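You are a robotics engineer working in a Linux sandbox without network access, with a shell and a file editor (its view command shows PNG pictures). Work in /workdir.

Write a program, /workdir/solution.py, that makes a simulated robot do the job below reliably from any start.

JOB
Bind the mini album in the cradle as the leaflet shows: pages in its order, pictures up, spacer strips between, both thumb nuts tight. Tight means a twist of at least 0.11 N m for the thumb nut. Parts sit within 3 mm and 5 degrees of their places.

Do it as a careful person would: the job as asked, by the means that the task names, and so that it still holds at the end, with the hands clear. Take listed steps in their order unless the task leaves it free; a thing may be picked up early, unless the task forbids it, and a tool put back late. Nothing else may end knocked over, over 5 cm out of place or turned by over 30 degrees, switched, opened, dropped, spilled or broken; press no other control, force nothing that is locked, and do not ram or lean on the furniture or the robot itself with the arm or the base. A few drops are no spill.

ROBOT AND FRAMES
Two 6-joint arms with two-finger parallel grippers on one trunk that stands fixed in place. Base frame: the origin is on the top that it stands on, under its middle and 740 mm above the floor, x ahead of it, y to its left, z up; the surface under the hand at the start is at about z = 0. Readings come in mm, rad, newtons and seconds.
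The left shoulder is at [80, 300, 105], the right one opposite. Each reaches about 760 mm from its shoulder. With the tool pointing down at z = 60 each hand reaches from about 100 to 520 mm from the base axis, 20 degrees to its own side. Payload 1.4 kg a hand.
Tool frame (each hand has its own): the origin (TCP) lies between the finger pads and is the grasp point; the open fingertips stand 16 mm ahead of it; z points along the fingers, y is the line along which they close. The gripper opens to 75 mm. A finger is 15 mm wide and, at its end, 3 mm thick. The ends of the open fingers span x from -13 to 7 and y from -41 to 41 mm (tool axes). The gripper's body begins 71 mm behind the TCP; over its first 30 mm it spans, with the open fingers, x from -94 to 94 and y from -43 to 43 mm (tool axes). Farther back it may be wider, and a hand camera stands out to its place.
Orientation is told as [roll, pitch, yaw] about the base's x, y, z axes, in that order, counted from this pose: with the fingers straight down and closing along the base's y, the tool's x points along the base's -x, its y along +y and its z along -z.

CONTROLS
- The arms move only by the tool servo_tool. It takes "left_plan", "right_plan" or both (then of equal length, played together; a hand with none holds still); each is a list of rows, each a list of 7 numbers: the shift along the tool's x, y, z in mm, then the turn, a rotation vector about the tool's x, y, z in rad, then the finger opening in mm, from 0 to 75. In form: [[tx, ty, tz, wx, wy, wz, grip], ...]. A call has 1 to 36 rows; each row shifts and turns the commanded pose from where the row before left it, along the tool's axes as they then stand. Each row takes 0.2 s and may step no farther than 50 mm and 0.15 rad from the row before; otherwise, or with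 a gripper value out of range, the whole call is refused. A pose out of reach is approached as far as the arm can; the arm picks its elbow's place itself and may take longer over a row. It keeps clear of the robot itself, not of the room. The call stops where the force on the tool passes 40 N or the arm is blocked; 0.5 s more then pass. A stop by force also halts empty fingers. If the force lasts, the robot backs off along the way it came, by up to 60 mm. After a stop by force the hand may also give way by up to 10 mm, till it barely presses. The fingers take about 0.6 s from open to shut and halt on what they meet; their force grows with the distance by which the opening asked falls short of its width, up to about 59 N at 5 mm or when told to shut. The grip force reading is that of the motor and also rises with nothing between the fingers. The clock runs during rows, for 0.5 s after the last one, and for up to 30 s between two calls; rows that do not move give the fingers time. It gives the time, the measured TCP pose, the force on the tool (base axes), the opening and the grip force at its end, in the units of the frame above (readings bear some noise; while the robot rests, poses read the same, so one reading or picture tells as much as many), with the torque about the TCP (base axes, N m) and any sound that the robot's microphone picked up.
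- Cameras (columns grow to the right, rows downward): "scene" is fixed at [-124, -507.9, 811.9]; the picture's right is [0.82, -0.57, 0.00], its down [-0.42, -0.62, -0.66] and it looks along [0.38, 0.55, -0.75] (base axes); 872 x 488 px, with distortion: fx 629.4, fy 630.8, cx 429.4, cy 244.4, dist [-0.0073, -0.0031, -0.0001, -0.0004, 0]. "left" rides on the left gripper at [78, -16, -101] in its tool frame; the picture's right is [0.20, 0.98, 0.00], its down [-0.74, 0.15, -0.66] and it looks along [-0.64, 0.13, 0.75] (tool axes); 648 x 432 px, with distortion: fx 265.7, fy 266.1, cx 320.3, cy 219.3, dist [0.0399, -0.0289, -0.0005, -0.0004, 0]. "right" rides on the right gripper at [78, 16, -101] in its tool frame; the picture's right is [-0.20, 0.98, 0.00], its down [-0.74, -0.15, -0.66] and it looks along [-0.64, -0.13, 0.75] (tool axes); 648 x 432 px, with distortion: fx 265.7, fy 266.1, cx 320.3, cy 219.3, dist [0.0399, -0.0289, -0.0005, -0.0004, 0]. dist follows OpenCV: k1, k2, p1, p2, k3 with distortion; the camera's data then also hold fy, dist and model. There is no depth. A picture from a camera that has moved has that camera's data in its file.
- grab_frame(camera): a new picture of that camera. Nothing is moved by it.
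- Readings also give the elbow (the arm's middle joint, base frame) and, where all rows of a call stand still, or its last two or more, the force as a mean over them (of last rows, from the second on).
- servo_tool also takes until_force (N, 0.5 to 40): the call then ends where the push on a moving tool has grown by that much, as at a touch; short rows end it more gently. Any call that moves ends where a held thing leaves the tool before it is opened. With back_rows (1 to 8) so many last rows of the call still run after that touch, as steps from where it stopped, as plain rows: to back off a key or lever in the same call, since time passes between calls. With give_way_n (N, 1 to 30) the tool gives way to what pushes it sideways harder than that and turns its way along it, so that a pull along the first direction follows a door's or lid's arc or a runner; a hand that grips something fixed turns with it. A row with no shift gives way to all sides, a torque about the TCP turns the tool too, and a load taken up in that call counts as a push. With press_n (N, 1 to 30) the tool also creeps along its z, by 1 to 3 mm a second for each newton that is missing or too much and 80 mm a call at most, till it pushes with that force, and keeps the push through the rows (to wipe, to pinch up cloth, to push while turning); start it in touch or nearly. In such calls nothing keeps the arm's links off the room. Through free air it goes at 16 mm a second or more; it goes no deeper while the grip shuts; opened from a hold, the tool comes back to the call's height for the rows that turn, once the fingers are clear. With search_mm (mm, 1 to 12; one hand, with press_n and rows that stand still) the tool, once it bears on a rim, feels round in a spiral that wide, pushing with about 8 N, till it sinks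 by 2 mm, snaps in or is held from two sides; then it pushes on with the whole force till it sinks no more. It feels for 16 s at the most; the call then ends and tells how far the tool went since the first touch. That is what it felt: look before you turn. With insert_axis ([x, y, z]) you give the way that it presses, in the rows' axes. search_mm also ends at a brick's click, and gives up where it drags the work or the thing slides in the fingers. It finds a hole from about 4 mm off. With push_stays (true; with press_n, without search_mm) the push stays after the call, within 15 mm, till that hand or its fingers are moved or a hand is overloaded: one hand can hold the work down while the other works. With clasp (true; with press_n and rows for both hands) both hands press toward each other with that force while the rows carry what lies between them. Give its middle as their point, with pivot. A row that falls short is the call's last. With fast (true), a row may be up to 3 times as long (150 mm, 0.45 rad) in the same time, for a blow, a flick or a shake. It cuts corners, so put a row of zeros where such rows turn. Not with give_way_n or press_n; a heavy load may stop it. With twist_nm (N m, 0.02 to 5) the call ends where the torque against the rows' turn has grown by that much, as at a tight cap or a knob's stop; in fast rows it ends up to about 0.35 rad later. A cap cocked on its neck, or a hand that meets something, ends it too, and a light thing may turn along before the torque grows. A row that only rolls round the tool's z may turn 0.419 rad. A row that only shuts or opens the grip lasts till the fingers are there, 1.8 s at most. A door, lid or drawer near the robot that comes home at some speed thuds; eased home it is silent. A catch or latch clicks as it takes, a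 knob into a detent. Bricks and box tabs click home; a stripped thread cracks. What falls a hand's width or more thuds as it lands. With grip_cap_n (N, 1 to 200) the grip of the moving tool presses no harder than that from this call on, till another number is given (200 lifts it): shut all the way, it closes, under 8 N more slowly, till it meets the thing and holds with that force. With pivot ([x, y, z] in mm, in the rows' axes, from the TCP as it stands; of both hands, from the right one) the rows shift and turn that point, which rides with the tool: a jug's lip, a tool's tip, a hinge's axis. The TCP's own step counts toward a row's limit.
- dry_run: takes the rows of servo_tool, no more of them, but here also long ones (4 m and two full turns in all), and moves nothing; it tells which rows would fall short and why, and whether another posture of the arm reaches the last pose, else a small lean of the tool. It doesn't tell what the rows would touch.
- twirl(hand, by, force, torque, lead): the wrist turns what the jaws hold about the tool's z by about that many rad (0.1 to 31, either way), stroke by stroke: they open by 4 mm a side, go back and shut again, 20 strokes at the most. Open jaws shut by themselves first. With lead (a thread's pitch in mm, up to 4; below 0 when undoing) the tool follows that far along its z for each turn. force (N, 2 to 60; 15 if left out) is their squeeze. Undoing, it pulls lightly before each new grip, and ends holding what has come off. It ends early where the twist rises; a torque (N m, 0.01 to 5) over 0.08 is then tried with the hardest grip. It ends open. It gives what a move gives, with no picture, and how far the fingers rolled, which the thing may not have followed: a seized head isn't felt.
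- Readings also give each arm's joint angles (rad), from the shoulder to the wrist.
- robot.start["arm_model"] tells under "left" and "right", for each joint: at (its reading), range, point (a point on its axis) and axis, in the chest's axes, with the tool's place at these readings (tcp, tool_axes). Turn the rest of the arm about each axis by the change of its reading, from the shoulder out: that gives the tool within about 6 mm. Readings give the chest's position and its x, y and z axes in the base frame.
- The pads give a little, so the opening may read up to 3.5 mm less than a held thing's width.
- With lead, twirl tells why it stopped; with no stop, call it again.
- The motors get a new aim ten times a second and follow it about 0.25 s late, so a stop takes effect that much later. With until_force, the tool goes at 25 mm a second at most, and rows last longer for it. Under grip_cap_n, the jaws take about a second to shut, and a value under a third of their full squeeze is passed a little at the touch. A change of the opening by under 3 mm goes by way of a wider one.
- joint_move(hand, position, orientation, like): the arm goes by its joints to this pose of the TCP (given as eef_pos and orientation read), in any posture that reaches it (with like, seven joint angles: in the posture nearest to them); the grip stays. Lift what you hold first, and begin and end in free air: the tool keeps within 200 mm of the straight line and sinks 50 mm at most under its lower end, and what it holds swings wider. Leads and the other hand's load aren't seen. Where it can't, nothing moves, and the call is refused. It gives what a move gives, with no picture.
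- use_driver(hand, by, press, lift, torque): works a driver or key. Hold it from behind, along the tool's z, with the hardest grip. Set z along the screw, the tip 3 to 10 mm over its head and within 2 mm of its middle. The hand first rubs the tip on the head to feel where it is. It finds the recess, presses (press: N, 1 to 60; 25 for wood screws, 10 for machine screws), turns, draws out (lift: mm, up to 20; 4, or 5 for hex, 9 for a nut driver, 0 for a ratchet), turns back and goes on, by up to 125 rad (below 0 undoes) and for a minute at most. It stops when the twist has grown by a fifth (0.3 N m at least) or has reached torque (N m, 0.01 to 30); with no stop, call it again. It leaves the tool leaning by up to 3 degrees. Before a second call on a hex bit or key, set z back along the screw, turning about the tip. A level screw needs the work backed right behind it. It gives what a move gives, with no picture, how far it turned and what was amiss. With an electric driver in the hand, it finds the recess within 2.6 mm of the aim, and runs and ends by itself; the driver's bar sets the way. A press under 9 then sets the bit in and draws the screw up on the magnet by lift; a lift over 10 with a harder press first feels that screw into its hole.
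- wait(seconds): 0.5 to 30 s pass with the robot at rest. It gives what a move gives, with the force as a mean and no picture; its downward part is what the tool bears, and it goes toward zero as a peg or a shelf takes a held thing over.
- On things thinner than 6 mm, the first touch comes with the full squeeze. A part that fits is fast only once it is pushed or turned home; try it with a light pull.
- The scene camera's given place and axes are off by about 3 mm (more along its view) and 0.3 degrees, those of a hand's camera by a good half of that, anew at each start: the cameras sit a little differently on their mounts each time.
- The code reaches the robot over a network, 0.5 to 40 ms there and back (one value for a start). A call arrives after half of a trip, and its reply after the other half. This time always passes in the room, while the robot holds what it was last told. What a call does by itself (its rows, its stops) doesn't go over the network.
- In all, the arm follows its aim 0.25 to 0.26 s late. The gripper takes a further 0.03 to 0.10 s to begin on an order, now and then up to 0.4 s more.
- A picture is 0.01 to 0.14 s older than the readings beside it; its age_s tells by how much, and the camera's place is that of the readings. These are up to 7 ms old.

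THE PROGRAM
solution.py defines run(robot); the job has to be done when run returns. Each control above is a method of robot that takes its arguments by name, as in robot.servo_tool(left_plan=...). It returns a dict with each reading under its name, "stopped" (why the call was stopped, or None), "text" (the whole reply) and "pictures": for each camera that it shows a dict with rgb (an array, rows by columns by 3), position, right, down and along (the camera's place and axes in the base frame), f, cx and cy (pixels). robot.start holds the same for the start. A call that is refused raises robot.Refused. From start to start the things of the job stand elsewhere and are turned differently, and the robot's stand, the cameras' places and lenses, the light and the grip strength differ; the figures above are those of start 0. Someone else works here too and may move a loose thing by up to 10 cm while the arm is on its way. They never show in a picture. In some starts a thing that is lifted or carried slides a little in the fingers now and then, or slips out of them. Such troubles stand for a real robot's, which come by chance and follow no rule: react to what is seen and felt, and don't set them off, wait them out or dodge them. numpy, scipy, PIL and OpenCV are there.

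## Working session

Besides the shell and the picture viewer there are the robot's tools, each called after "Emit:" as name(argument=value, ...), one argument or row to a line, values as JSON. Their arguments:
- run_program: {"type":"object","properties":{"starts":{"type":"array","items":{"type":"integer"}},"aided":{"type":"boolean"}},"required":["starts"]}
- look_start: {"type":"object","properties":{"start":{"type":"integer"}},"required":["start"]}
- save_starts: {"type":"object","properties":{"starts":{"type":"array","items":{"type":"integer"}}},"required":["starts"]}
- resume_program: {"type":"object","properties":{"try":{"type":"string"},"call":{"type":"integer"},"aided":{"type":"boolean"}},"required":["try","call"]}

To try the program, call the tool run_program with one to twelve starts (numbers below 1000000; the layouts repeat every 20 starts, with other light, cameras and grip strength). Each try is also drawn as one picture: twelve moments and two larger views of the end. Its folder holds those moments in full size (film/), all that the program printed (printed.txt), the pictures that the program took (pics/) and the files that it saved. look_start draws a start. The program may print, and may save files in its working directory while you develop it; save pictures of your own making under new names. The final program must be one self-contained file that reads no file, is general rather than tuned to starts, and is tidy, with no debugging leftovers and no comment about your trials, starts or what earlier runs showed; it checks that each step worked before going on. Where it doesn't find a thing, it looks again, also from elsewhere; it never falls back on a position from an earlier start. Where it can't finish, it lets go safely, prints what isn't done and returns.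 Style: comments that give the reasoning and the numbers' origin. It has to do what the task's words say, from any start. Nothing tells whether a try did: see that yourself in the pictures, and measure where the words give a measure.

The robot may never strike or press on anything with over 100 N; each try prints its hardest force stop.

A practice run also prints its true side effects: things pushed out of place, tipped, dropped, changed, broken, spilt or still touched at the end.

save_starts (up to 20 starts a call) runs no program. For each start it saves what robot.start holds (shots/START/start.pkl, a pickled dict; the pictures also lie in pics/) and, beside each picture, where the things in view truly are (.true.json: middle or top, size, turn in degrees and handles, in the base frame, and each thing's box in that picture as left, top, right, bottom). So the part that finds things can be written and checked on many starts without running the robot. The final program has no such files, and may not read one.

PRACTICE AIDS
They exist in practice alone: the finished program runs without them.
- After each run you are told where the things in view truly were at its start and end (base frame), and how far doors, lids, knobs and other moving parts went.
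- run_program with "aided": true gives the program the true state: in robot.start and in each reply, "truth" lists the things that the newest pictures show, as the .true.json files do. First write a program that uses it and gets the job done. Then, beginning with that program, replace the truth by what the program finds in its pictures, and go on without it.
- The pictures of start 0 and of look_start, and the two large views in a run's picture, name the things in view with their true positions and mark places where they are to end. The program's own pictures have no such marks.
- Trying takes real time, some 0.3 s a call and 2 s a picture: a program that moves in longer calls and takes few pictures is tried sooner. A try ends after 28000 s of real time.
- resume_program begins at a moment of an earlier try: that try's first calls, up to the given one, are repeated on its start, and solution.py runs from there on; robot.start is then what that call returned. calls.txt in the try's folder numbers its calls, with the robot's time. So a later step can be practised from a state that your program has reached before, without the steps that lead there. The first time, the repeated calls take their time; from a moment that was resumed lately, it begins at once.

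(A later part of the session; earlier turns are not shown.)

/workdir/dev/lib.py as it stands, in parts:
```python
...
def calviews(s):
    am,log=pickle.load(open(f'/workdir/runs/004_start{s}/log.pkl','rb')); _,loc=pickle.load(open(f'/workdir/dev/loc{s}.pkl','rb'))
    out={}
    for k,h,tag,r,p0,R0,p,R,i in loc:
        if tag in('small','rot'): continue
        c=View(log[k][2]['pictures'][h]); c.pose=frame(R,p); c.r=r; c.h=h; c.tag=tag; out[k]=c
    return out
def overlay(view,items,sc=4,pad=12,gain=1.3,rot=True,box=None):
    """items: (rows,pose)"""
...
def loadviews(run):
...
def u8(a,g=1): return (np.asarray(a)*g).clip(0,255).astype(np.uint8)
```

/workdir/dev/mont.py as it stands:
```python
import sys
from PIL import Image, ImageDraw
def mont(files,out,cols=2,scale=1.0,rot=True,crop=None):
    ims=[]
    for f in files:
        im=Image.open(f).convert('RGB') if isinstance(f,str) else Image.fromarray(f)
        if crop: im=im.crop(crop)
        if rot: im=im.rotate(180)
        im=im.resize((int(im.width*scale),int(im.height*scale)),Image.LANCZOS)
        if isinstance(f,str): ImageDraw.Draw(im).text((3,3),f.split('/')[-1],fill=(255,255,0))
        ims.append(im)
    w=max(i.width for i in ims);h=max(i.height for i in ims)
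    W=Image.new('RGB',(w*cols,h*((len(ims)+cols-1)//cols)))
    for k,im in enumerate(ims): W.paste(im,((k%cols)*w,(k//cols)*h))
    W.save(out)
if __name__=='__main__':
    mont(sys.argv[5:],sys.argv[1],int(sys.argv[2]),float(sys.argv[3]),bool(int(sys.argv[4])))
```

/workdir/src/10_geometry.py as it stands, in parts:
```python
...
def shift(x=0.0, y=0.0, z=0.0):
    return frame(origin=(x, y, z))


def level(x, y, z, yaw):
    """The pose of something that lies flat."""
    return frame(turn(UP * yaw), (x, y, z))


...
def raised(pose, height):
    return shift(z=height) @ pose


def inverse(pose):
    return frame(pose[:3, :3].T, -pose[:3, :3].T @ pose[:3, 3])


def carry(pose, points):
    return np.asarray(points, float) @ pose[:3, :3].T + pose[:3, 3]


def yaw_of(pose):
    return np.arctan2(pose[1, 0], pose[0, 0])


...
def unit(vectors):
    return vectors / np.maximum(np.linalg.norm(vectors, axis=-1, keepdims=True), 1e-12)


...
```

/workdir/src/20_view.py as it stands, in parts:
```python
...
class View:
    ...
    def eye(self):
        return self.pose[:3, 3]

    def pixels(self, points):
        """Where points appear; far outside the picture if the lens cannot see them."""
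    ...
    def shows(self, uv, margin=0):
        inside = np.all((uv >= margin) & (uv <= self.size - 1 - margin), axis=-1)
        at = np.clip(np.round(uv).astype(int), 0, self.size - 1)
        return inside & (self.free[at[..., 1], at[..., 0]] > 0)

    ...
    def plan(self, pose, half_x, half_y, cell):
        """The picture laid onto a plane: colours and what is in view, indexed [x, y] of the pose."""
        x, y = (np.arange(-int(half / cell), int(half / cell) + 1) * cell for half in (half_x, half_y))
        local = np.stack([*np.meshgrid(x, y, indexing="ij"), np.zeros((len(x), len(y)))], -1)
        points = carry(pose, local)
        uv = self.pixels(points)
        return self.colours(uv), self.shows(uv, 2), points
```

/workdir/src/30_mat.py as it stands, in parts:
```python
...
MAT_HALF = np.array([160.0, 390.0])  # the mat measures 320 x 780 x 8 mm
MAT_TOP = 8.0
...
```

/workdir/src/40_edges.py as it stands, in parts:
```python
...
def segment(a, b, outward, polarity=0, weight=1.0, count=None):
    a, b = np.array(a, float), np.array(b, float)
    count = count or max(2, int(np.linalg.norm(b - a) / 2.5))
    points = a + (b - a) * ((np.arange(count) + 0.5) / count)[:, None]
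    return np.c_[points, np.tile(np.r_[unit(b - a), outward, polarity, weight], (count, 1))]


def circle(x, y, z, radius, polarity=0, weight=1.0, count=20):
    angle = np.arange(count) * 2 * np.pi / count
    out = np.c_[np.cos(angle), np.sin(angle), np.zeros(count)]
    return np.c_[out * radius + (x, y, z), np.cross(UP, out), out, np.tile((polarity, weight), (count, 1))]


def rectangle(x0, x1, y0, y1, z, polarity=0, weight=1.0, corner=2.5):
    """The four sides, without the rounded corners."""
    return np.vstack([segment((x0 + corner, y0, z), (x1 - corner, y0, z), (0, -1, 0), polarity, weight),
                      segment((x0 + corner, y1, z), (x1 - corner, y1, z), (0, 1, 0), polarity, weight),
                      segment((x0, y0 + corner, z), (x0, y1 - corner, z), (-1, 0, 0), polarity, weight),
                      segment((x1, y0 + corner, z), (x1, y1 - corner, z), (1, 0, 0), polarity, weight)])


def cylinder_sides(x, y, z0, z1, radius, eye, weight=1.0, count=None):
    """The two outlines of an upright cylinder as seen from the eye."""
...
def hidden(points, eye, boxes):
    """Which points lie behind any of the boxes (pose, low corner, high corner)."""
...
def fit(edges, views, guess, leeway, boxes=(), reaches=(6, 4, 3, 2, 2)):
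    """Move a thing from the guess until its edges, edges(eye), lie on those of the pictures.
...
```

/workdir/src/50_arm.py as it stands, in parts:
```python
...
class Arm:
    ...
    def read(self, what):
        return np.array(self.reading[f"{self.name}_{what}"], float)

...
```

```bash
cd /workdir; cat > /tmp/u.py <<'E'
import sys,time; sys.path.insert(0,'/workdir/dev')
from lib import *
ims=[]
for s in (1,2,13,14,19,27):
    V=loadviews(f'006_start{s}'); mat=V[-1].mat
    acc=0;W=0
    for v in V[1:9]:
        c,seen,p=v.plan(mat@shift(z=15),170,400,1.0)
        d=unit(v.eye-p); w=seen*d[...,2]**12
        acc=acc+w[...,None]*c/v.mat_colour; W=W+w
    print(s,[v.mat_colour.round() for v in V[3:9]])
    ims.append(u8(acc/np.maximum(W,1e-9)[...,None]*70)[::-1,::-1])
mont(ims,'/tmp/a.png',2,rot=False)
E
python /tmp/u.py
```

```text
1 [array([103., 110., 117.], dtype=float32), array([87., 92., 96.], dtype=float32), array([80., 86., 91.], dtype=float32), array([81., 87., 91.], dtype=float32), array([85., 92., 96.], dtype=float32), array([86., 93., 97.], dtype=float32)]
2 [array([118., 119., 120.], dtype=float32), array([106., 105., 105.], dtype=float32), array([106., 105., 106.], dtype=float32), array([114., 117., 120.], dtype=float32), array([108., 111., 115.], dtype=float32), array([117., 120., 124.], dtype=float32)]
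13 [array([98., 99., 97.], dtype=float32), array([84., 84., 81.], dtype=float32), array([76., 76., 73.], dtype=float32), array([77., 79., 75.], dtype=float32), array([82., 84., 80.], dtype=float32), array([84., 85., 81.], dtype=float32)]
14 [array([88., 83., 78.], dtype=float32), array([75., 71., 66.], dtype=float32), array([65., 62., 60.], dtype=float32), array([79., 82., 84.], dtype=float32), array([88., 88., 86.], dtype=float32), array([84., 84., 82.], dtype=float32)]
19 [array([ 97., 103., 106.], dtype=float32), array([88., 92., 95.], dtype=float32), array([79., 83., 85.], dtype=float32), array([ 94.,  99., 103.], dtype=float32), array([106., 111., 115.], dtype=float32), array([103., 108., 112.], dtype=float32)]
27 [array([105., 109., 110.], dtype=float32), array([89., 92., 93.], dtype=float32), array([94., 97., 98.], dtype=float32), array([104., 108., 108.], dtype=float32), array([107., 111., 111.], dtype=float32), array([105., 109., 109.], dtype=float32)]
```

View /tmp/a.png

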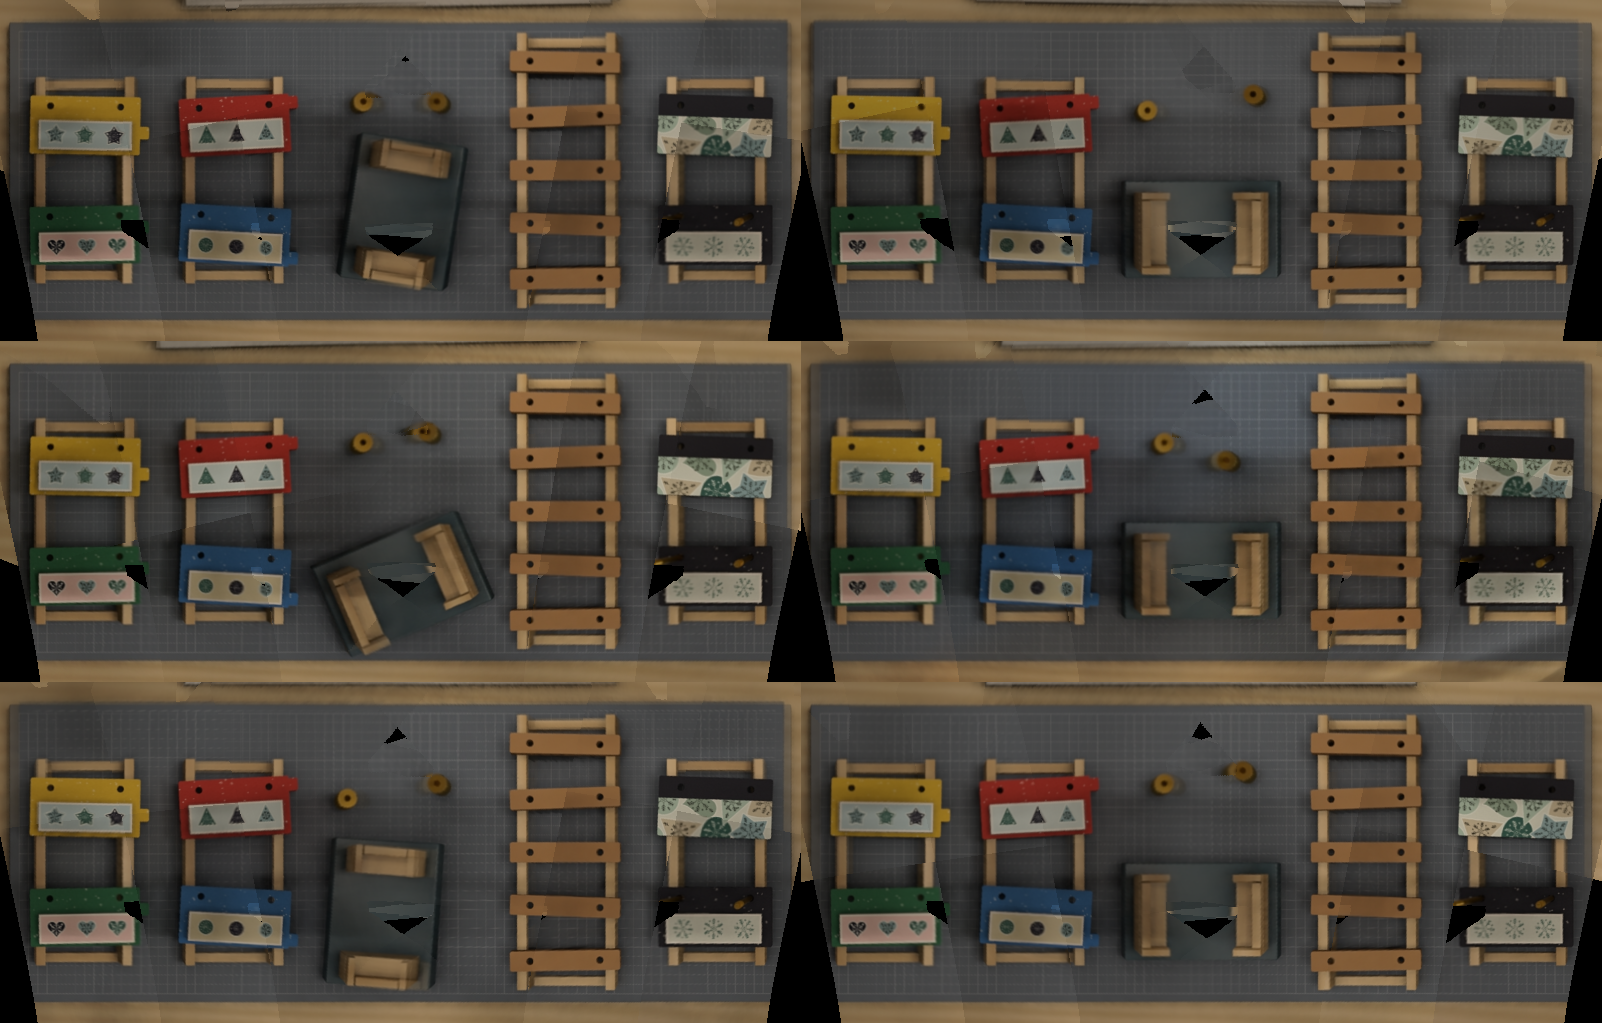

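```bash
cd /workdir; cat > /tmp/u.py <<'E'
import sys,time; sys.path.insert(0,'/workdir/dev')
from lib import *
P={'red':(65-20+0,161,14,(8,40)),}
def patch(v,x,y,z,hx,hy):
    c,seen,p=v.plan(v.mat@shift(x,y,z),hx,hy,1.0)
    if seen.mean()<.9 or unit(v.eye-p)[...,2].mean()<.6: return None
    l=np.log((np.median(c[seen],0)+5)/(v.mat_colour+5)); return np.r_[l[0]-l[1],l[2]-l[1],l.mean()]
P={'red':(64,165,14.4,5,25),'yellow':(64,315,14.4,5,25),'green':(-46,315,14.4,5,25),'blue':(-46,165,14.4,5,25),'strip':(0,-165,16,6,25),'strip2':(-54,-165,16,6,25),'strip3':(108,-165,16,6,25),
'rail':(-10,165+44,12,15,3),'rail2':(-10,-315-44,12,15,3),'dark':(64,-315,15,5,25),'dark2':(-46,-315,15,5,20),'pad':(-76,-315,18.6,10,40),'pattern':(35,-315,15,15,45),'table':(-190,0,-8,10,100),'mat':(120,300,0,20,40),'matshadow':(-10,315,0,15,30),
'padred':(35,165,18,10,40),'padyel':(35,315,18,10,40),'padgr':(-75,315,18,10,40),'padblue':(-75,165,18,10,40)}
R={k:[] for k in list(P)+['nut','block','base']}
for s in (1,2,13,14,19,27):
    V=loadviews(f'006_start{s}')
    for v in V[3:9]:
        for k,a in P.items():
            r=patch(v,*a)
            if r is not None: R[k].append(r)
        ex={'nut':(70,35,12,6,6)} if s in(1,13,14,27) else {}
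        if s in(2,14,27): ex.update(block=(-60,50,24,25,5),base=(-60,0,10,25,25))
        for k,a in ex.items():
            r=patch(v,*a)
            if r is not None: R[k].append(r)
for k,r in R.items():
    r=np.array(r); print(k,len(r),r.mean(0),r.std(0),r.min(0),r.max(0))
ims=[u8(loadviews(f'006_start{s}')[k].rgb) for s in (2,14) for k in(9,10)]
mont(ims,'/tmp/a.png',2)
E
python /tmp/u.py
```

```text
red 12 [ 1.17 -0.24 -0.31] [0.02 0.02 0.12] [ 1.14 -0.28 -0.57] [ 1.2  -0.21 -0.16]
yellow 6 [ 0.27 -1.25  0.05] [0.01 0.03 0.03] [ 0.27 -1.31 -0.01] [ 0.28 -1.23  0.07]
green 6 [-0.59 -0.44 -0.58] [0.01 0.01 0.03] [-0.61 -0.46 -0.63] [-0.58 -0.43 -0.53]
blue 12 [-0.5   0.33 -0.1 ] [0.01 0.01 0.19] [-0.52  0.31 -0.36] [-0.48  0.34  0.13]
strip 12 [ 0.35 -0.49  0.03] [0.01 0.01 0.04] [ 0.33 -0.51 -0.03] [ 0.37 -0.48  0.09]
strip2 3 [ 0.35 -0.49  0.05] [0.01 0.01 0.02] [ 0.35 -0.5   0.02] [ 0.36 -0.48  0.08]
strip3 6 [ 0.32 -0.47  0.29] [0.01 0.02 0.04] [ 0.3  -0.49  0.27] [ 0.33 -0.43  0.37]
rail 12 [ 0.23 -0.34  0.31] [0.02 0.02 0.18] [ 0.21 -0.38  0.02] [ 0.25 -0.32  0.54]
rail2 6 [ 0.21 -0.35  0.36] [0.   0.01 0.03] [ 0.2  -0.38  0.3 ] [ 0.22 -0.34  0.39]
dark 6 [ 0.1   0.02 -0.94] [0.   0.01 0.05] [ 0.09  0.01 -1.02] [ 0.1   0.03 -0.88]
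dark2 6 [ 0.1   0.02 -1.11] [0.01 0.01 0.08] [ 0.09  0.01 -1.26] [ 0.12  0.03 -1.05]
pad 6 [ 0.04 -0.14  0.53] [0.01 0.   0.03] [ 0.02 -0.14  0.48] [ 0.04 -0.13  0.57]
pattern 6 [ 0.01 -0.17  0.39] [0.01 0.01 0.03] [ 0.01 -0.18  0.33] [ 0.03 -0.16  0.42]
table 12 [ 0.19 -0.34  0.47] [0.01 0.02 0.04] [ 0.17 -0.4   0.37] [ 0.22 -0.32  0.52]
mat 6 [-0.    0.    0.04] [0.   0.   0.02] [-0.   -0.    0.01] [-0.    0.01  0.06]
matshadow 6 [ 0.   -0.02 -0.3 ] [0.   0.   0.03] [-0.   -0.03 -0.35] [ 0.01 -0.01 -0.26]
padred 12 [ 0.01 -0.09  0.61] [0.01 0.01 0.17] [-0.02 -0.11  0.33] [ 0.02 -0.07  0.82]
padyel 6 [-0.03 -0.07  0.41] [0.   0.   0.03] [-0.03 -0.08  0.35] [-0.02 -0.07  0.44]
padgr 6 [ 0.19 -0.12  0.41] [0.01 0.01 0.04] [ 0.18 -0.13  0.34] [ 0.2  -0.11  0.46]
padblue 4 [ 0.11 -0.25  0.3 ] [0.01 0.01 0.04] [ 0.1  -0.26  0.23] [ 0.12 -0.24  0.33]
nut 12 [ 0.32 -1.08 -0.28] [0.01 0.09 0.26] [ 0.29 -1.26 -0.7 ] [ 0.35 -0.97  0.  ]
block 3 [ 0.22 -0.33  0.1 ] [0.02 0.01 0.08] [ 0.19 -0.35  0.03] [ 0.23 -0.31  0.21]/tmp/u.py:24: RuntimeWarning: Mean of empty slice.
  r=np.array(r); print(k,len(r),r.mean(0),r.std(0),r.min(0),r.max(0))
numpy/_core/_methods.py:144: RuntimeWarning: invalid value encountered in scalar divide
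  ret = ret.dtype.type(ret / rcount)
numpy/_core/_methods.py:222: RuntimeWarning: Degrees of freedom <= 0 for slice
  ret = _var(a, axis=axis, dtype=dtype, out=out, ddof=ddof,
numpy/_core/_methods.py:180: RuntimeWarning: invalid value encountered in divide
  arrmean = um.true_divide(arrmean, div, out=arrmean,
numpy/_core/_methods.py:214: RuntimeWarning: invalid value encountered in scalar divide
  ret = ret.dtype.type(ret / rcount)
Traceback (most recent call last):
  File "/tmp/u.py", line 24, in <module>
    r=np.array(r); print(k,len(r),r.mean(0),r.std(0),r.min(0),r.max(0))
                                                     ~~~~~^^^
ValueError: zero-size array to reduction operation minimum which has no identity
```

View /tmp/a.png

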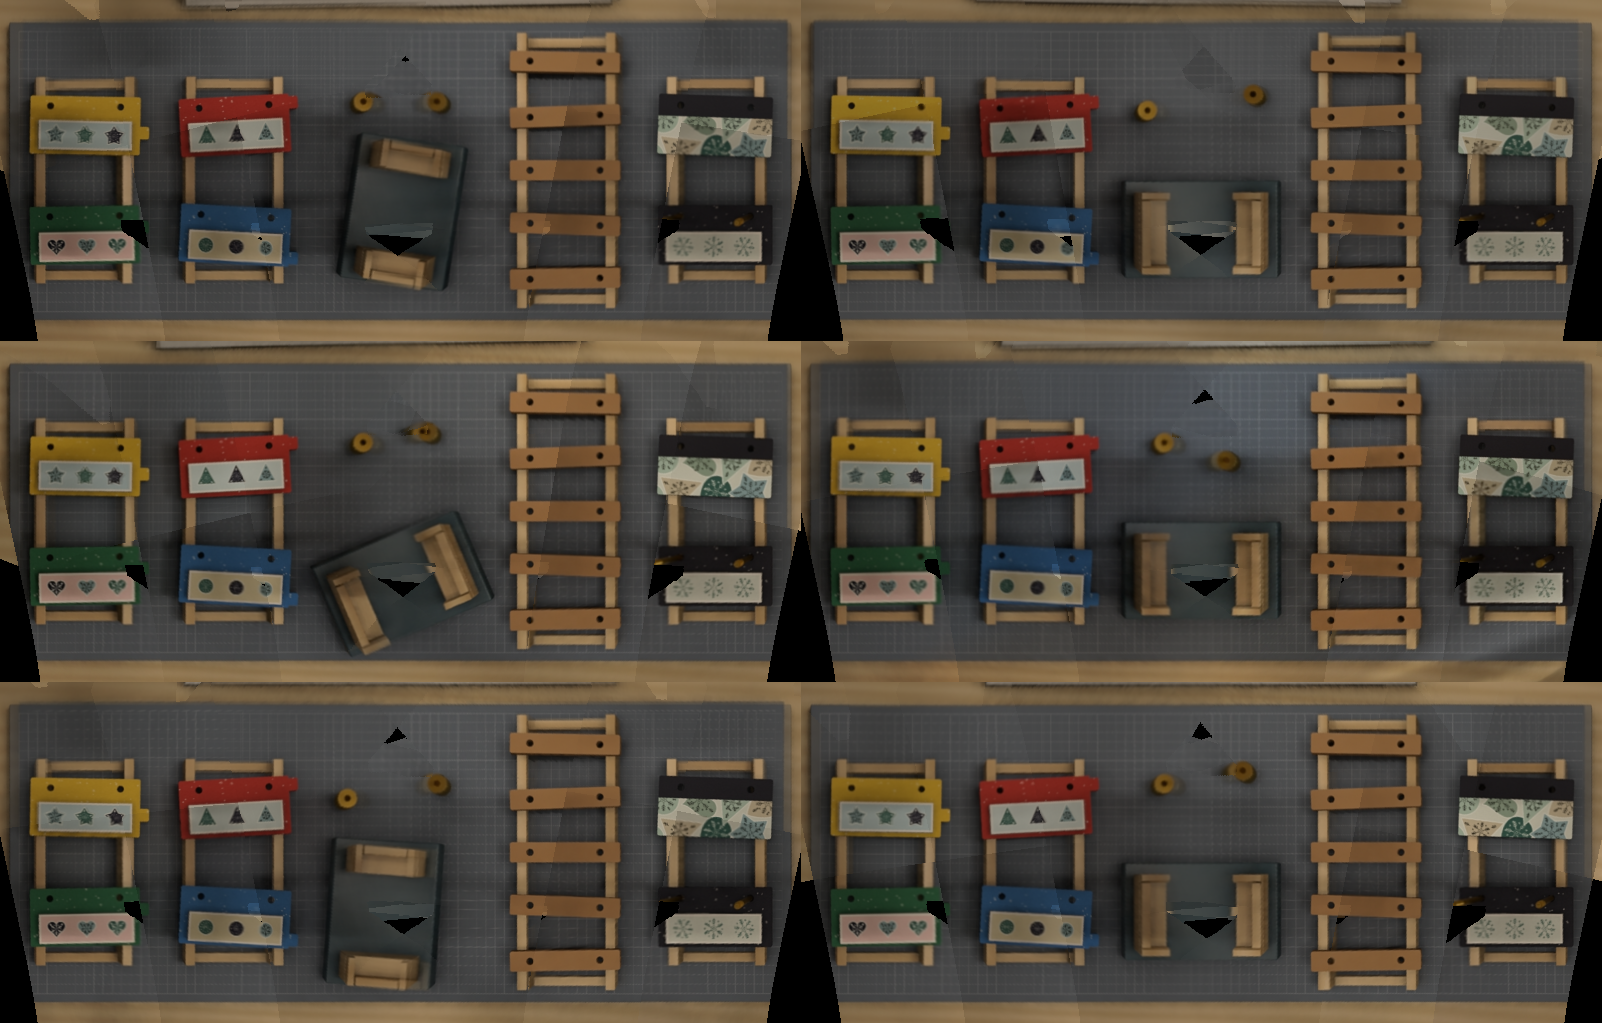

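```bash
cd /workdir; cat > src/60_things.py <<'E'
# ---------------------------------------------------------------------------
# The things of the job. Sizes are measured in pictures located by the grid.
# ---------------------------------------------------------------------------
# A thing's frame lies in the middle of its underside: x along its length, y toward its holes, z up.

RAIL_TOP = 20.0      # the drying rests stand 12 mm high on the mat
POST_X, POST_Y = 35.0, 19.0
POST_TOP = 44.0      # above the post cover's underside

# Colours as log(red / green), log(blue / green) and log brightness, each relative to the mat's,
# which takes out the light and the camera's cast; then the spread of the hue and of the brightness.
COLOURS = {"red": (1.17, -0.24, -0.3, 0.25, 0.8), "yellow": (0.27, -1.25, 0.05, 0.25, 0.8),
           "green": (-0.59, -0.44, -0.55, 0.2, 0.8), "blue": (-0.5, 0.33, -0.1, 0.2, 0.8),
           "brown": (0.35, -0.49, 0.1, 0.08, 0.8), "wood": (0.22, -0.34, 0.25, 0.07, 0.8),
           "dark": (0.1, 0.02, -1.0, 0.08, 0.45), "pale": (0.02, -0.15, 0.5, 0.16, 0.35),
           "teal": (-0.17, -0.01, -0.35, 0.08, 0.6), "brass": (0.32, -1.1, -0.2, 0.28, 1.0)}


def likeness(colours, white, name):
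    """From 0 to 1: how much like the named colour these are, where a grey thing has the colour white."""
    red, blue, bright, hue_spread, bright_spread = COLOURS[name]
    logs = np.log((colours.clip(0) + 5) / (white + 5))
    hue = np.hypot(logs[..., 0] - logs[..., 1] - red, logs[..., 2] - logs[..., 1] - blue) / hue_spread
    return np.exp(-0.5 * (hue ** 4 + ((logs.mean(-1) - bright) / bright_spread) ** 4))


def block_edges(low, high, eye, weight=1.0):
    """A block's upper edges, and the lower ones of those sides that face the eye."""
    foot = rectangle(low[0], high[0], low[1], high[1], low[2], weight=weight)
    facing = ((eye - foot[:, :3]) * foot[:, 6:9]).sum(1) > 15
    return np.vstack([rectangle(low[0], high[0], low[1], high[1], high[2], weight=weight), foot[facing]])


class Thing:
    name = "thing"
    period = 2 * np.pi                 # the turn after which it looks the same
    supports = (RAIL_TOP, MAT_TOP)     # heights at which it may lie
    holes_y = POST_Y
    half, thick, height = (0.0, 0.0), 0.0, 0.0
    faces = ()                         # seen from above: colour, x from, x to, y from, y to
    bulges = ()                        # boxes (low corner, high corner) that may hide its own edges

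    def __init__(self):
        self.pose = None

    @property
    def face_height(self):
        return self.thick

    def outline(self, eye):
        raise NotImplementedError

    def edges(self, eye):
        rows = self.outline(eye)
        return rows[~hidden(rows[:, :3], eye, [(np.eye(4), *box) for box in self.bulges])]

    def board(self):
        return rectangle(-self.half[0], self.half[0], -self.half[1], self.half[1], self.thick)

    def holes(self, polarity):
        return np.vstack([circle(x, self.holes_y, self.thick, 3.45, polarity, count=16) for x in (-POST_X, POST_X)])

    def boxes(self):
        """What it hides of other things."""
        return [(self.pose, (-self.half[0], -self.half[1], 0), (*self.half, self.thick)),
                *((self.pose, *box) for box in self.bulges)]


class Page(Thing):
    half, thick, height = (55.0, 29.0), 2.4, 6.0
    bulges = (((-46.8, -24.8, 2.4), (46.8, 3.8, 5.9)),)  # the picture stands proud of the page

    def __init__(self, colour):
        super().__init__()
        self.colour, self.name = colour, f"{colour} page"
        self.faces = ((colour, -55, 55, -29, 29), (None, -47, 47, -25, 4))

    def outline(self, eye):
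        return np.vstack([self.board(), self.holes(0), rectangle(-47, 47, -25, 4, self.height, -1)])


class Strip(Thing):
    name, period, holes_y = "spacer strip", np.pi, 0.0
    half, thick, height = (55.0, 10.0), 4.0, 4.0
    faces = (("brown", -55, 55, -10, 10),)

    def outline(self, eye):
        return np.vstack([self.board(), self.holes(0)])


class PostCover(Thing):
    name = "post cover"
    half, thick, height = (57.0, 30.0), 3.0, POST_TOP
    faces = (("dark", -57, 57, -30, 30), ("pale", -47, 47, -25, 4))
    bulges = (((-46.8, -24.8, 3.0), (46.8, 3.8, 6.5)),)

    def posts(self, eye, above):
        """The posts' outlines above some height; their last 7 mm taper to a tip of 2 mm radius."""
        rows = []
        for x in (-POST_X, POST_X):
            rows.append(circle(x, POST_Y, POST_TOP, 2.0, count=12))
            if above < POST_TOP - 10:
                rows.append(cylinder_sides(x, POST_Y, above + 1, POST_TOP - 7, 2.95, eye))
        return np.vstack(rows)

    def outline(self, eye):
        return np.vstack([self.board(), rectangle(-47, 47, -25, 4, 6.6, -1), self.posts(eye, self.thick)])


class PatternedCover(Thing):
    name = "patterned cover"
    half, thick, height = (57.0, 30.0), 3.0, 3.0
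    faces = (("dark", -57, 57, 8, 30), ("pale", -57, 57, -30, 8))

    def outline(self, eye):
        return np.vstack([self.board(), self.holes(0), segment((-55, 8.1, 3), (55, 8.1, 3), (0, 1, 0), -1)])


class Nut(Thing):
    name, period, supports, holes_y = "thumb nut", 0.0, (MAT_TOP,), 0.0
    half, thick, height = (10.0, 10.0), 12.0, 12.0
    faces = (("brass", -9, 9, -9, 9),)

    def outline(self, eye):
        foot = circle(0, 0, 0, 9.8, count=28)
        facing = ((eye - foot[:, :3]) * foot[:, 6:9]).sum(1) > 0
        return np.vstack([circle(0, 0, 12, 9.8, count=28), circle(0, 0, 12, 3.1, count=16), foot[facing]])


class Cradle(Thing):
    name, period, supports = "cradle", np.pi, (MAT_TOP,)
    half, thick, height = (75.0, 50.0), 10.0, 29.4
    face_height = 22.0
    ledge = 23.8  # the post cover rests this high, between two wooden blocks with walls round it
    faces = (("teal", -75, 75, -50, 50), ("wood", -66, -40, -38, 38), ("wood", 40, 66, -38, 38))
    bulges = (((-65.8, -37.8, 10), (-40.2, 37.8, 23.6)), ((40.2, -37.8, 10), (65.8, 37.8, 23.6)))

    def outline(self, eye):
        rows = [rectangle(-75, 75, -50, 50, 10, weight=0.3)]
        for x0, x1 in ((-66, -40), (40, 66)):
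            block = block_edges((x0, -38, 10), (x1, 38, 29.2), eye)
            open_side = (block[:, 2] > 20) & (np.abs(block[:, 0]) < 40.1) & (np.abs(block[:, 1]) < 32)
            block[open_side, 2] = self.ledge
            rows.append(block)
        return np.vstack(rows)


def colour_maps(names, views, plane, half_x, half_y, cell):
    """For each colour, a map of it on the plane from all views; steep looks count most."""
    sums, total = dict.fromkeys(names, 0.0), 1e-6
    for view in views:
        colours, seen, points = view.plan(plane, half_x, half_y, cell)
        weight = seen * (unit(view.eye - points) @ plane[:3, 2]).clip(0) ** 8
        total = total + weight
        for name in names:
            sums[name] = sums[name] + weight * likeness(colours, view.mat_colour, name)
    return {name: (sums[name] / total).astype(np.float32) for name in names}, points


def colour_matches(thing, views, plane):
    """Poses on the plane, best first, at which the colours lie as on the thing's face."""
    cell, border = 2.0, 6.0
    names = {face[0] for face in thing.faces if face[0]}
    maps, points = colour_maps(names, views, plane, *(MAT_HALF + 40), cell)
    steps = int(np.hypot(*thing.half) / cell + 6)
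    x, y = np.mgrid[-steps:steps + 1, -steps:steps + 1] * cell
    yaws = np.arange(0, max(thing.period, 0.01), np.radians(4))
    scores = np.zeros((len(yaws), *points.shape[:2]), np.float32)
    for score, yaw in zip(scores, yaws):
        u, v = np.cos(yaw) * x + np.sin(yaw) * y, np.cos(yaw) * y - np.sin(yaw) * x
        near = (np.abs(u) < thing.half[0] + border) & (np.abs(v) < thing.half[1] + border)
        for name in names:
            wanted = np.zeros(x.shape, bool)
            for colour, x0, x1, y0, y1 in thing.faces:
                wanted[(u > x0) & (u < x1) & (v > y0) & (v < y1)] = colour == name
            kernel = wanted / wanted.sum() - (near & ~wanted) / (near & ~wanted).sum()
            score += cv2.filter2D(maps[name], -1, np.float32(kernel / len(names)), borderType=cv2.BORDER_CONSTANT)
    best = scores.max(0)
    peaks = np.argwhere((best == ndimage.maximum_filter(best, 13)) & (best > 0.25))
    return [(best[i, j], level(*points[i, j], yaw_of(plane) + yaws[scores[:, i, j].argmax()]))
            for i, j in sorted(peaks, key=lambda p: -best[p[0], p[1]])[:8]]


LYING = (4, 4, 0.5, 0.005, 0.005, 0.06)  # leeway of a thing that lies flat at a known height


def search(thing, views, mat, support):
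    """Poses, best first, at which both the colours and the edges fit the thing."""
    found = []
    for score, pose in colour_matches(thing, views, raised(mat, support + thing.face_height - MAT_TOP)):
        near = sorted(views, key=lambda view: np.linalg.norm(view.eye - pose[:3, 3]))[:3]
        result = fit(thing.edges, near, raised(pose, -thing.face_height), LYING, reaches=(7, 5, 3, 2, 2))
        found.append((score, result))
    return found
E
cat > /tmp/u.py <<'E'
import sys,time; sys.path.insert(0,'/workdir/dev')
from lib import *
ims=[]
for s in (1,13,14):
    V=loadviews(f'006_start{s}'); mat=V[-1].mat; V=V[3:9]
    for th in [Page('red'),Page('yellow'),Page('green'),Page('blue'),Strip(),PostCover(),PatternedCover(),Nut(),Cradle()]:
        t=time.time(); F=search(th,V,mat,th.supports[0])
        print(s,th.name,'%.1fs'%(time.time()-t),' | '.join('%.2f %.2f n%d %s %.1f'%(sc,r.share,r.count,(inverse(mat)@r.pose)[:3,3].round(1),np.degrees(yaw_of(inverse(mat)@r.pose))) for sc,r in F))
        if s==13 and th.name[0] in 'bptc':
            r=F[0][1]; v=min(V,key=lambda v:np.linalg.norm(v.eye-r.pose[:3,3])+200*(1-v.shows(v.pixels(carry(r.pose,th.edges(v.eye)[:,:3]))).mean()))
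            ims.append(overlay(v,[(th.edges(carry(inverse(r.pose),v.eye)),r.pose)],3))
mont(ims,'/tmp/a.png',3,rot=False)
E
python /tmp/u.py
```

```text
1 red page 0.6s 0.77 0.96 n592 [ 45.1 165.4  12.2] -87.0 | 0.61 0.43 n497 [ 79.2 167.3  12.1] 93.1
1 yellow page 0.5s 0.75 0.97 n297 [ 45.1 315.3  12.3] -91.0 | 0.60 0.44 n283 [ 80.2 316.2  12. ] 93.7
1 green page 0.5s 0.71 0.99 n230 [-64.8 315.3  12. ] -89.0 | 0.62 0.36 n243 [-32.5 316.   12.1] 91.3
1 blue page 0.5s 0.79 0.98 n380 [-64.8 165.3  12. ] -93.0 | 0.66 0.31 n516 [-32.4 163.6  12.1] 87.0
1 spacer strip 0.4s 0.85 0.94 n207 [ -53.8 -164.7   11.9] 88.1 | 0.84 0.99 n175 [-107.8 -164.8   11.9] 91.0 | 0.83 0.98 n320 [  54.3 -164.7   11.9] 92.0 | 0.83 0.98 n311 [   0.2 -164.7   11.9] 90.0 | 0.80 1.00 n216 [ 108.2 -164.7   12. ] 89.0
1 post cover 1.1s 0.75 0.92 n267 [ -64.5 -315.    12.3] -89.9 | 0.53 0.50 n353 [  48.2 -314.8   12. ] -92.0 | 0.51 0.54 n278 [ -85.7 -315.1   12.2] 90.1 | 0.39 0.45 n712 [ 24.1 164.4  12. ] 93.1 | 0.38 0.38 n521 [ 193.  -164.8   11.9] -89.1 | 0.37 0.41 n558 [195.2 -67.7  12.2] -88.9 | 0.37 0.45 n335 [ 24.1 315.6  11.9] 89.0 | 0.36 0.63 n679 [ 45.1 165.4  11.4] -87.0
1 patterned cover 1.1s 0.75 0.96 n262 [  45.2 -314.7   11.9] -92.0 | 0.62 0.74 n200 [ -64.5 -315.    12. ] -90.0 | 0.44 0.73 n253 [  83.3 -316.1   11.8] 88.0 | 0.40 0.48 n405 [195.5 -77.3  11.8] -89.2 | 0.34 0.53 n377 [ 196.6 -153.7   12. ] -89.1 | 0.34 0.47 n379 [194.5   0.7  12.1] -89.4 | 0.33 0.46 n388 [192.2 160.8  11.9] -89.1 | 0.32 0.47 n223 [ -26.4 -315.    12. ] 89.9
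1 thumb nut 0.2s 0.62 0.78 n170 [ 70.3 -34.8  -0.3] -0.0 | 0.61 0.75 n166 [70.3 35.1 -0.3] -0.0 | 0.58 0.37 n57 [ 66.6 360.    0. ] -0.0 | 0.52 0.44 n114 [ 34.8 258.7  -0.1] 0.0 | 0.51 0.29 n115 [ 64.5 267.4   0.1] 0.0 | 0.43 0.40 n57 [ 66.4 336.4   0. ] -0.0 | 0.38 0.52 n56 [ 26.1 360.5   0. ] 0.0 | 0.36 0.28 n57 [ 64.2 292.1   0. ] -0.0
1 cradle 0.5s 0.49 0.62 n799 [-42.7  -8.2  -0.3] 171.2
13 red page 0.6s 0.76 0.96 n589 [ 45.1 165.4  12.3] -87.0 | 0.61 0.40 n484 [ 79.3 167.2  12. ] 93.0
13 yellow page 0.6s 0.75 0.97 n292 [ 45.1 315.3  12.4] -91.0 | 0.61 0.36 n291 [ 79.4 314.6  12.1] 89.0
13 green page 0.6s 0.73 0.98 n234 [-64.7 315.3  12.1] -89.1 | 0.64 0.32 n251 [-32.4 315.9  12. ] 91.0
13 blue page 0.6s 0.78 0.97 n385 [-64.8 165.3  12. ] -93.0 | 0.66 0.31 n530 [-32.3 163.6  12. ] 86.9
13 spacer strip 0.5s 0.85 0.98 n313 [  54.3 -164.7   11.9] 92.1 | 0.84 0.93 n222 [ -53.8 -164.7   11.9] 88.1 | 0.84 0.98 n306 [   0.2 -164.7   11.9] 90.1 | 0.82 0.99 n159 [-107.7 -164.8   12. ] 91.0 | 0.80 0.99 n201 [ 108.2 -164.7   12. ] 89.0 | 0.26 0.36 n198 [  78.4 -210.1   12. ] 0.1 | 0.26 0.29 n248 [  34.2 -210.1   12. ] -0.4
13 post cover 1.2s 0.72 0.91 n261 [ -64.5 -315.    12.1] -90.0 | 0.54 0.52 n292 [  48.2 -314.8   11.9] -92.1 | 0.49 0.51 n265 [ -85.7 -315.    12.2] 90.0 | 0.40 0.42 n721 [ 24.  164.3  12.3] 93.2 | 0.40 0.39 n577 [199.2 -39.9  12.1] -88.3 | 0.39 0.47 n502 [ 193.2 -140.    11.8] -88.2 | 0.38 0.41 n337 [ 24.1 315.6  12. ] 89.0 | 0.38 0.62 n685 [ 45.2 165.3  11.5] -87.0
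13 patterned cover 1.1s 0.75 0.95 n231 [  45.2 -314.7   11.9] -92.0 | 0.62 0.75 n184 [ -64.5 -315.    12. ] -90.1 | 0.42 0.71 n223 [  83.2 -316.1   11.9] 88.0 | 0.36 0.45 n417 [199.3 -49.6  11.8] -88.8 | 0.34 0.42 n400 [194.8 186.   12. ] -88.8 | 0.32 0.46 n209 [ -26.3 -315.    12. ] 89.9 | 0.32 0.52 n357 [ 200.9 -128.6   12.1] -88.8 | 0.32 0.66 n237 [  23.3 -313.9   11.9] 88.0
13 thumb nut 0.2s 0.61 0.78 n171 [70.3 35.2 -0.3] -0.0 | 0.57 0.74 n138 [ 81.6 -24.7  -0.3] -0.0 | 0.51 0.32 n57 [ 66.5 360.1   0. ] 0.0 | 0.48 0.39 n114 [ 34.7 258.5   0. ] 0.0 | 0.45 0.21 n114 [ 63.9 267.4   0. ] -0.0 | 0.38 0.28 n57 [ 65.6 336.6   0. ] 0.0 | 0.35 0.30 n57 [ 66.  313.6   0. ] 0.0 | 0.34 0.34 n56 [ 26.3 360.7   0. ] 0.0
13 cradle 0.5s 0.45 0.55 n706 [-73.8  -1.8   0.1] 113.3
14 red page 0.6s 0.73 0.96 n595 [ 45.  165.5  12.4] -87.0 | 0.58 0.36 n513 [ 79.5 167.3  11.9] 93.1
14 yellow page 0.6s 0.71 0.96 n314 [ 45.1 315.3  12.5] -91.0 | 0.58 0.38 n306 [ 81.6 315.6  12.1] 92.1
14 green page 0.6s 0.69 0.95 n245 [-64.7 315.4  12.2] -89.1 | 0.61 0.38 n261 [-32.1 316.1  11.9] 91.4
14 blue page 0.6s 0.78 0.96 n378 [-64.8 165.4  12.1] -92.9 | 0.66 0.31 n506 [-32.2 163.7  12.1] 87.0
14 spacer strip 0.4s 0.85 0.99 n173 [-107.8 -164.6   11.9] 91.0 | 0.84 0.99 n320 [  54.3 -164.6   11.9] 92.0 | 0.84 0.99 n311 [   0.2 -164.6   11.9] 90.1 | 0.84 0.94 n224 [ -53.8 -164.6   11.9] 88.0 | 0.61 1.00 n221 [ 108.2 -164.7   12. ] 89.0
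14 post cover 1.2s 0.70 0.95 n263 [ -64.6 -315.    12.2] -90.0 | 0.52 0.52 n331 [  48.1 -314.8   12. ] -92.3 | 0.46 0.51 n274 [ -85.7 -315.    12.2] 90.0 | 0.38 0.41 n345 [ 24.1 315.7  12.1] 89.1 | 0.36 0.60 n372 [ 45.1 315.3  11.6] -91.0 | 0.36 0.41 n714 [ 23.9 164.2  12.4] 93.3 | 0.35 0.67 n690 [ 45.2 165.2  11.6] -87.2 | 0.32 0.42 n352 [-85.7 165.   12.1] 86.9
14 patterned cover 1.2s 0.73 0.95 n247 [  45.1 -314.6   11.9] -92.0 | 0.58 0.73 n195 [ -64.5 -315.    12.1] -90.0 | 0.42 0.71 n238 [  83.2 -316.1   11.9] 88.0 | 0.35 0.43 n367 [193.5 139.4  12. ] -89.2 | 0.35 0.44 n398 [195.4  -7.6  12.1] -89.3 | 0.34 0.41 n404 [194.5  69.1  11.9] -89.1 | 0.33 0.51 n424 [196.  -80.5  12.2] -89.3 | 0.29 0.65 n243 [  23.3 -313.8   11.9] 88.0
14 thumb nut 0.2s 0.60 0.78 n169 [70.2 35.2 -0.3] -0.0 | 0.58 0.21 n57 [ 66.7 361.    0. ] -0.0 | 0.54 0.23 n115 [ 64.1 269.3   0. ] -0.0 | 0.52 0.32 n114 [ 34.8 258.4   0. ] -0.0 | 0.49 0.80 n172 [ 52.3 -22.9  -0.4] -0.0 | 0.42 0.25 n57 [ 66.4 336.7   0. ] 0.0 | 0.41 0.25 n57 [ 64.9 309.5   0. ] 0.0 | 0.37 0.42 n57 [ 27.6 367.7  -0. ] -0.0
14 cradle 0.5s 0.39 0.67 n749 [-59.8   0.3  -0.1] 90.1
```

View /tmp/a.png

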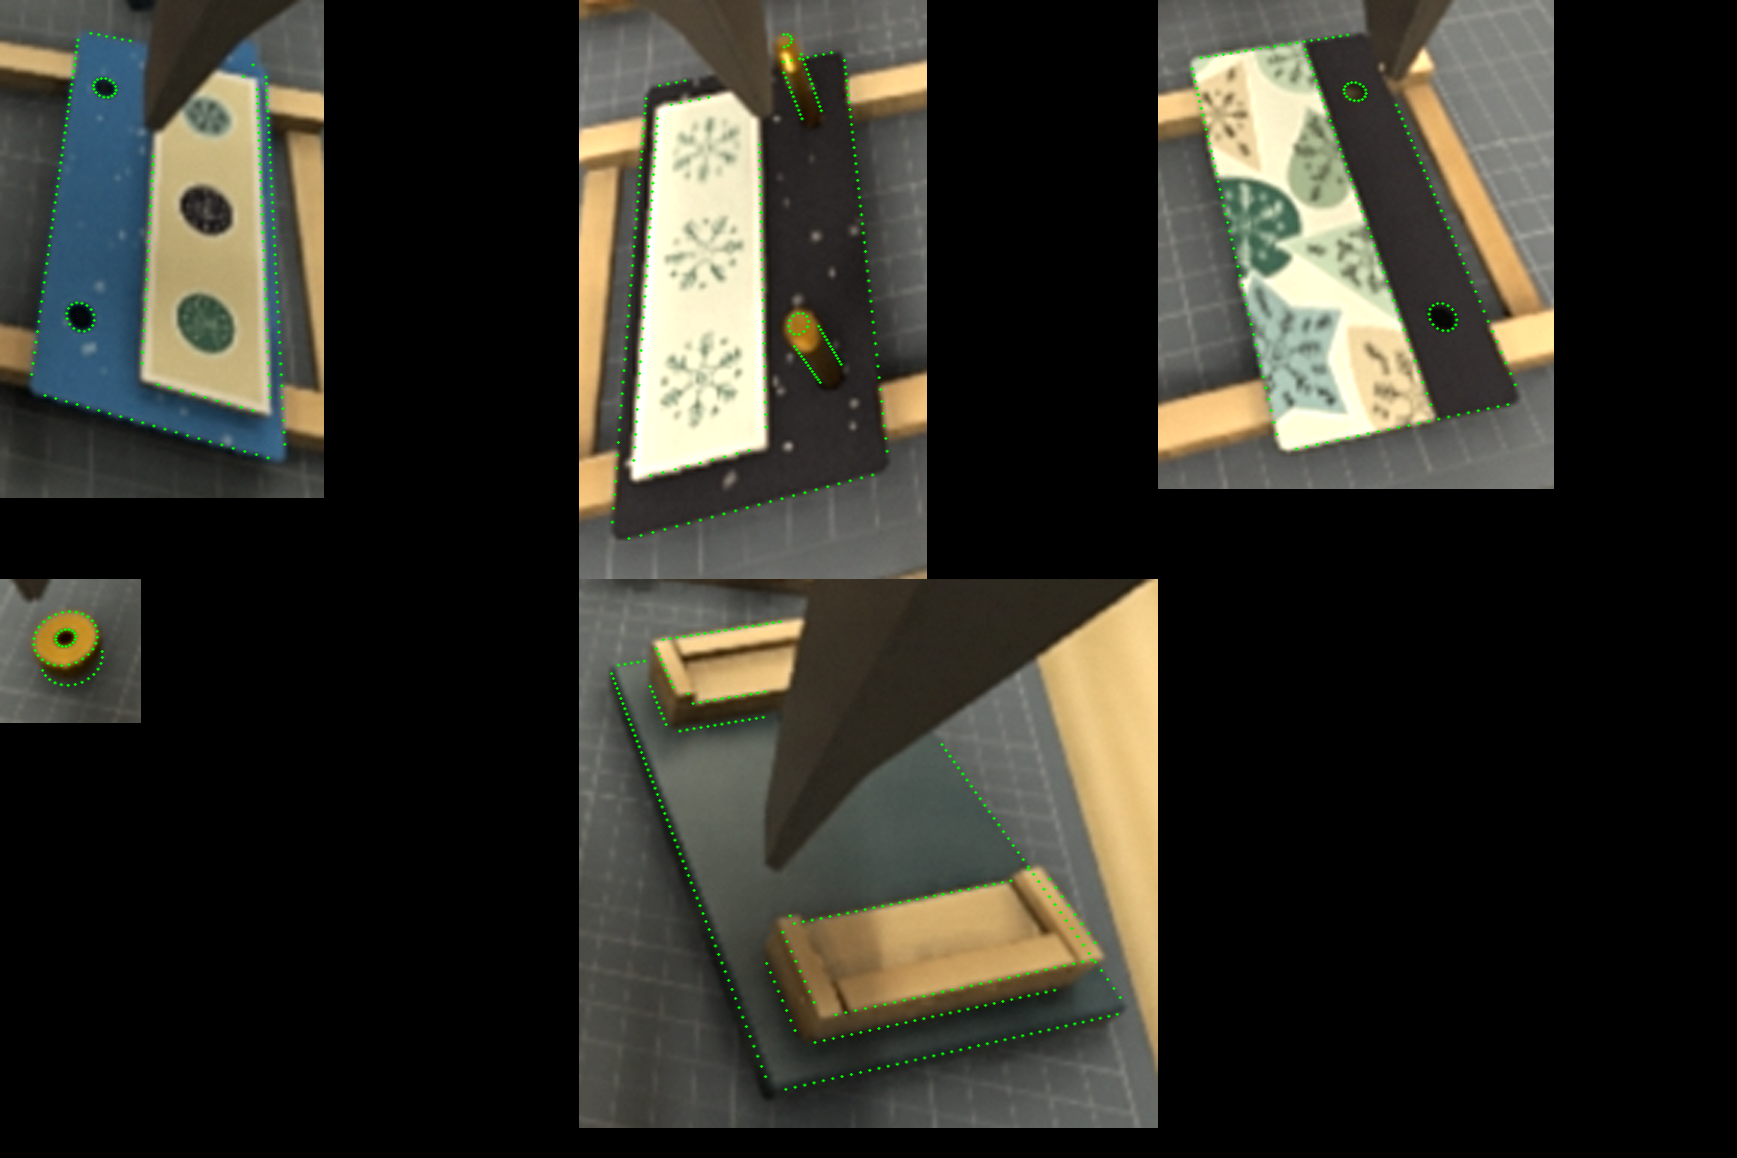

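```bash
cd /workdir; python - <<'E'
s=open('src/60_things.py').read()
a=s.index('    bulges = (((-65.8'); b=s.index('def colour_maps')
s=s[:a]+'''    bulges = tuple((np.minimum(*corners) + 0.2, np.maximum(*corners) - 0.2)
                   for low, high in (((40, -38, 10), (66, 38, ledge)), ((58, -38, 10), (66, 38, 29)),
                                     ((40, 32, 10), (66, 38, 29)), ((40, -38, 10), (66, -32, 29)))
                   for corners in (np.array([low, high]), np.array([low, high]) * (-1, 1, 1)))

    def outline(self, eye):
        """Of the edges of base and blocks, those at which the far side drops out of sight."""
        rows = [rectangle(-75, 75, -50, 50, 10, weight=0.3)]
        for end in (-1, 1):
            rows += [segment((66 * end, -36, 29), (66 * end, 36, 29), (end, 0, 0)),
                     segment((58 * end, -30, 29), (58 * end, 30, 29), (-end, 0, 0)),
                     segment((40 * end, -30, self.ledge), (40 * end, 30, self.ledge), (-end, 0, 0))]
            for side in (-1, 1):
                rows += [segment((41 * end, 38 * side, 29.4), (65 * end, 38 * side, 29.4), (0, side, 0)),
                         segment((41 * end, 32 * side, 29.4), (57 * end, 32 * side, 29.4), (0, -side, 0))]
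        return np.vstack(rows)


'''+s[b:]
a=s.index('def block_edges'); b=s.index('class Thing')
s=s[:a]+s[b:]
open('src/60_things.py','w').write(s)
E
cat > /tmp/u.py <<'E'
import sys,time; sys.path.insert(0,'/workdir/dev')
from lib import *
ims=[];th=Cradle()
for s,ks in((0,(11,45,62)),(18,(11,44,62))):
    V=calviews(s)
    for k in ks:
        v=V[k]; r=fit(th.edges,[v],level(230.2,20.2,8,-np.pi/2),LYING); print(r.share,r.pose[:3,3])
        if k!=62: ims.append(overlay(v,[(th.edges(carry(inverse(r.pose),v.eye)),r.pose)],2.4))
mont(ims,'/tmp/a.png',2,rot=False)
E
python /tmp/u.py
```

```text
0.7945945945945946 [230.14  20.36   7.97]
0.7793696275071633 [230.33  20.25   7.88]
0.9050847457627119 [230.3   20.17   7.78]
0.910394265232975 [230.28  20.33   8.09]
0.8343373493975904 [230.27  20.23   7.9 ]
0.8147058823529412 [230.32  20.21   7.57]
```

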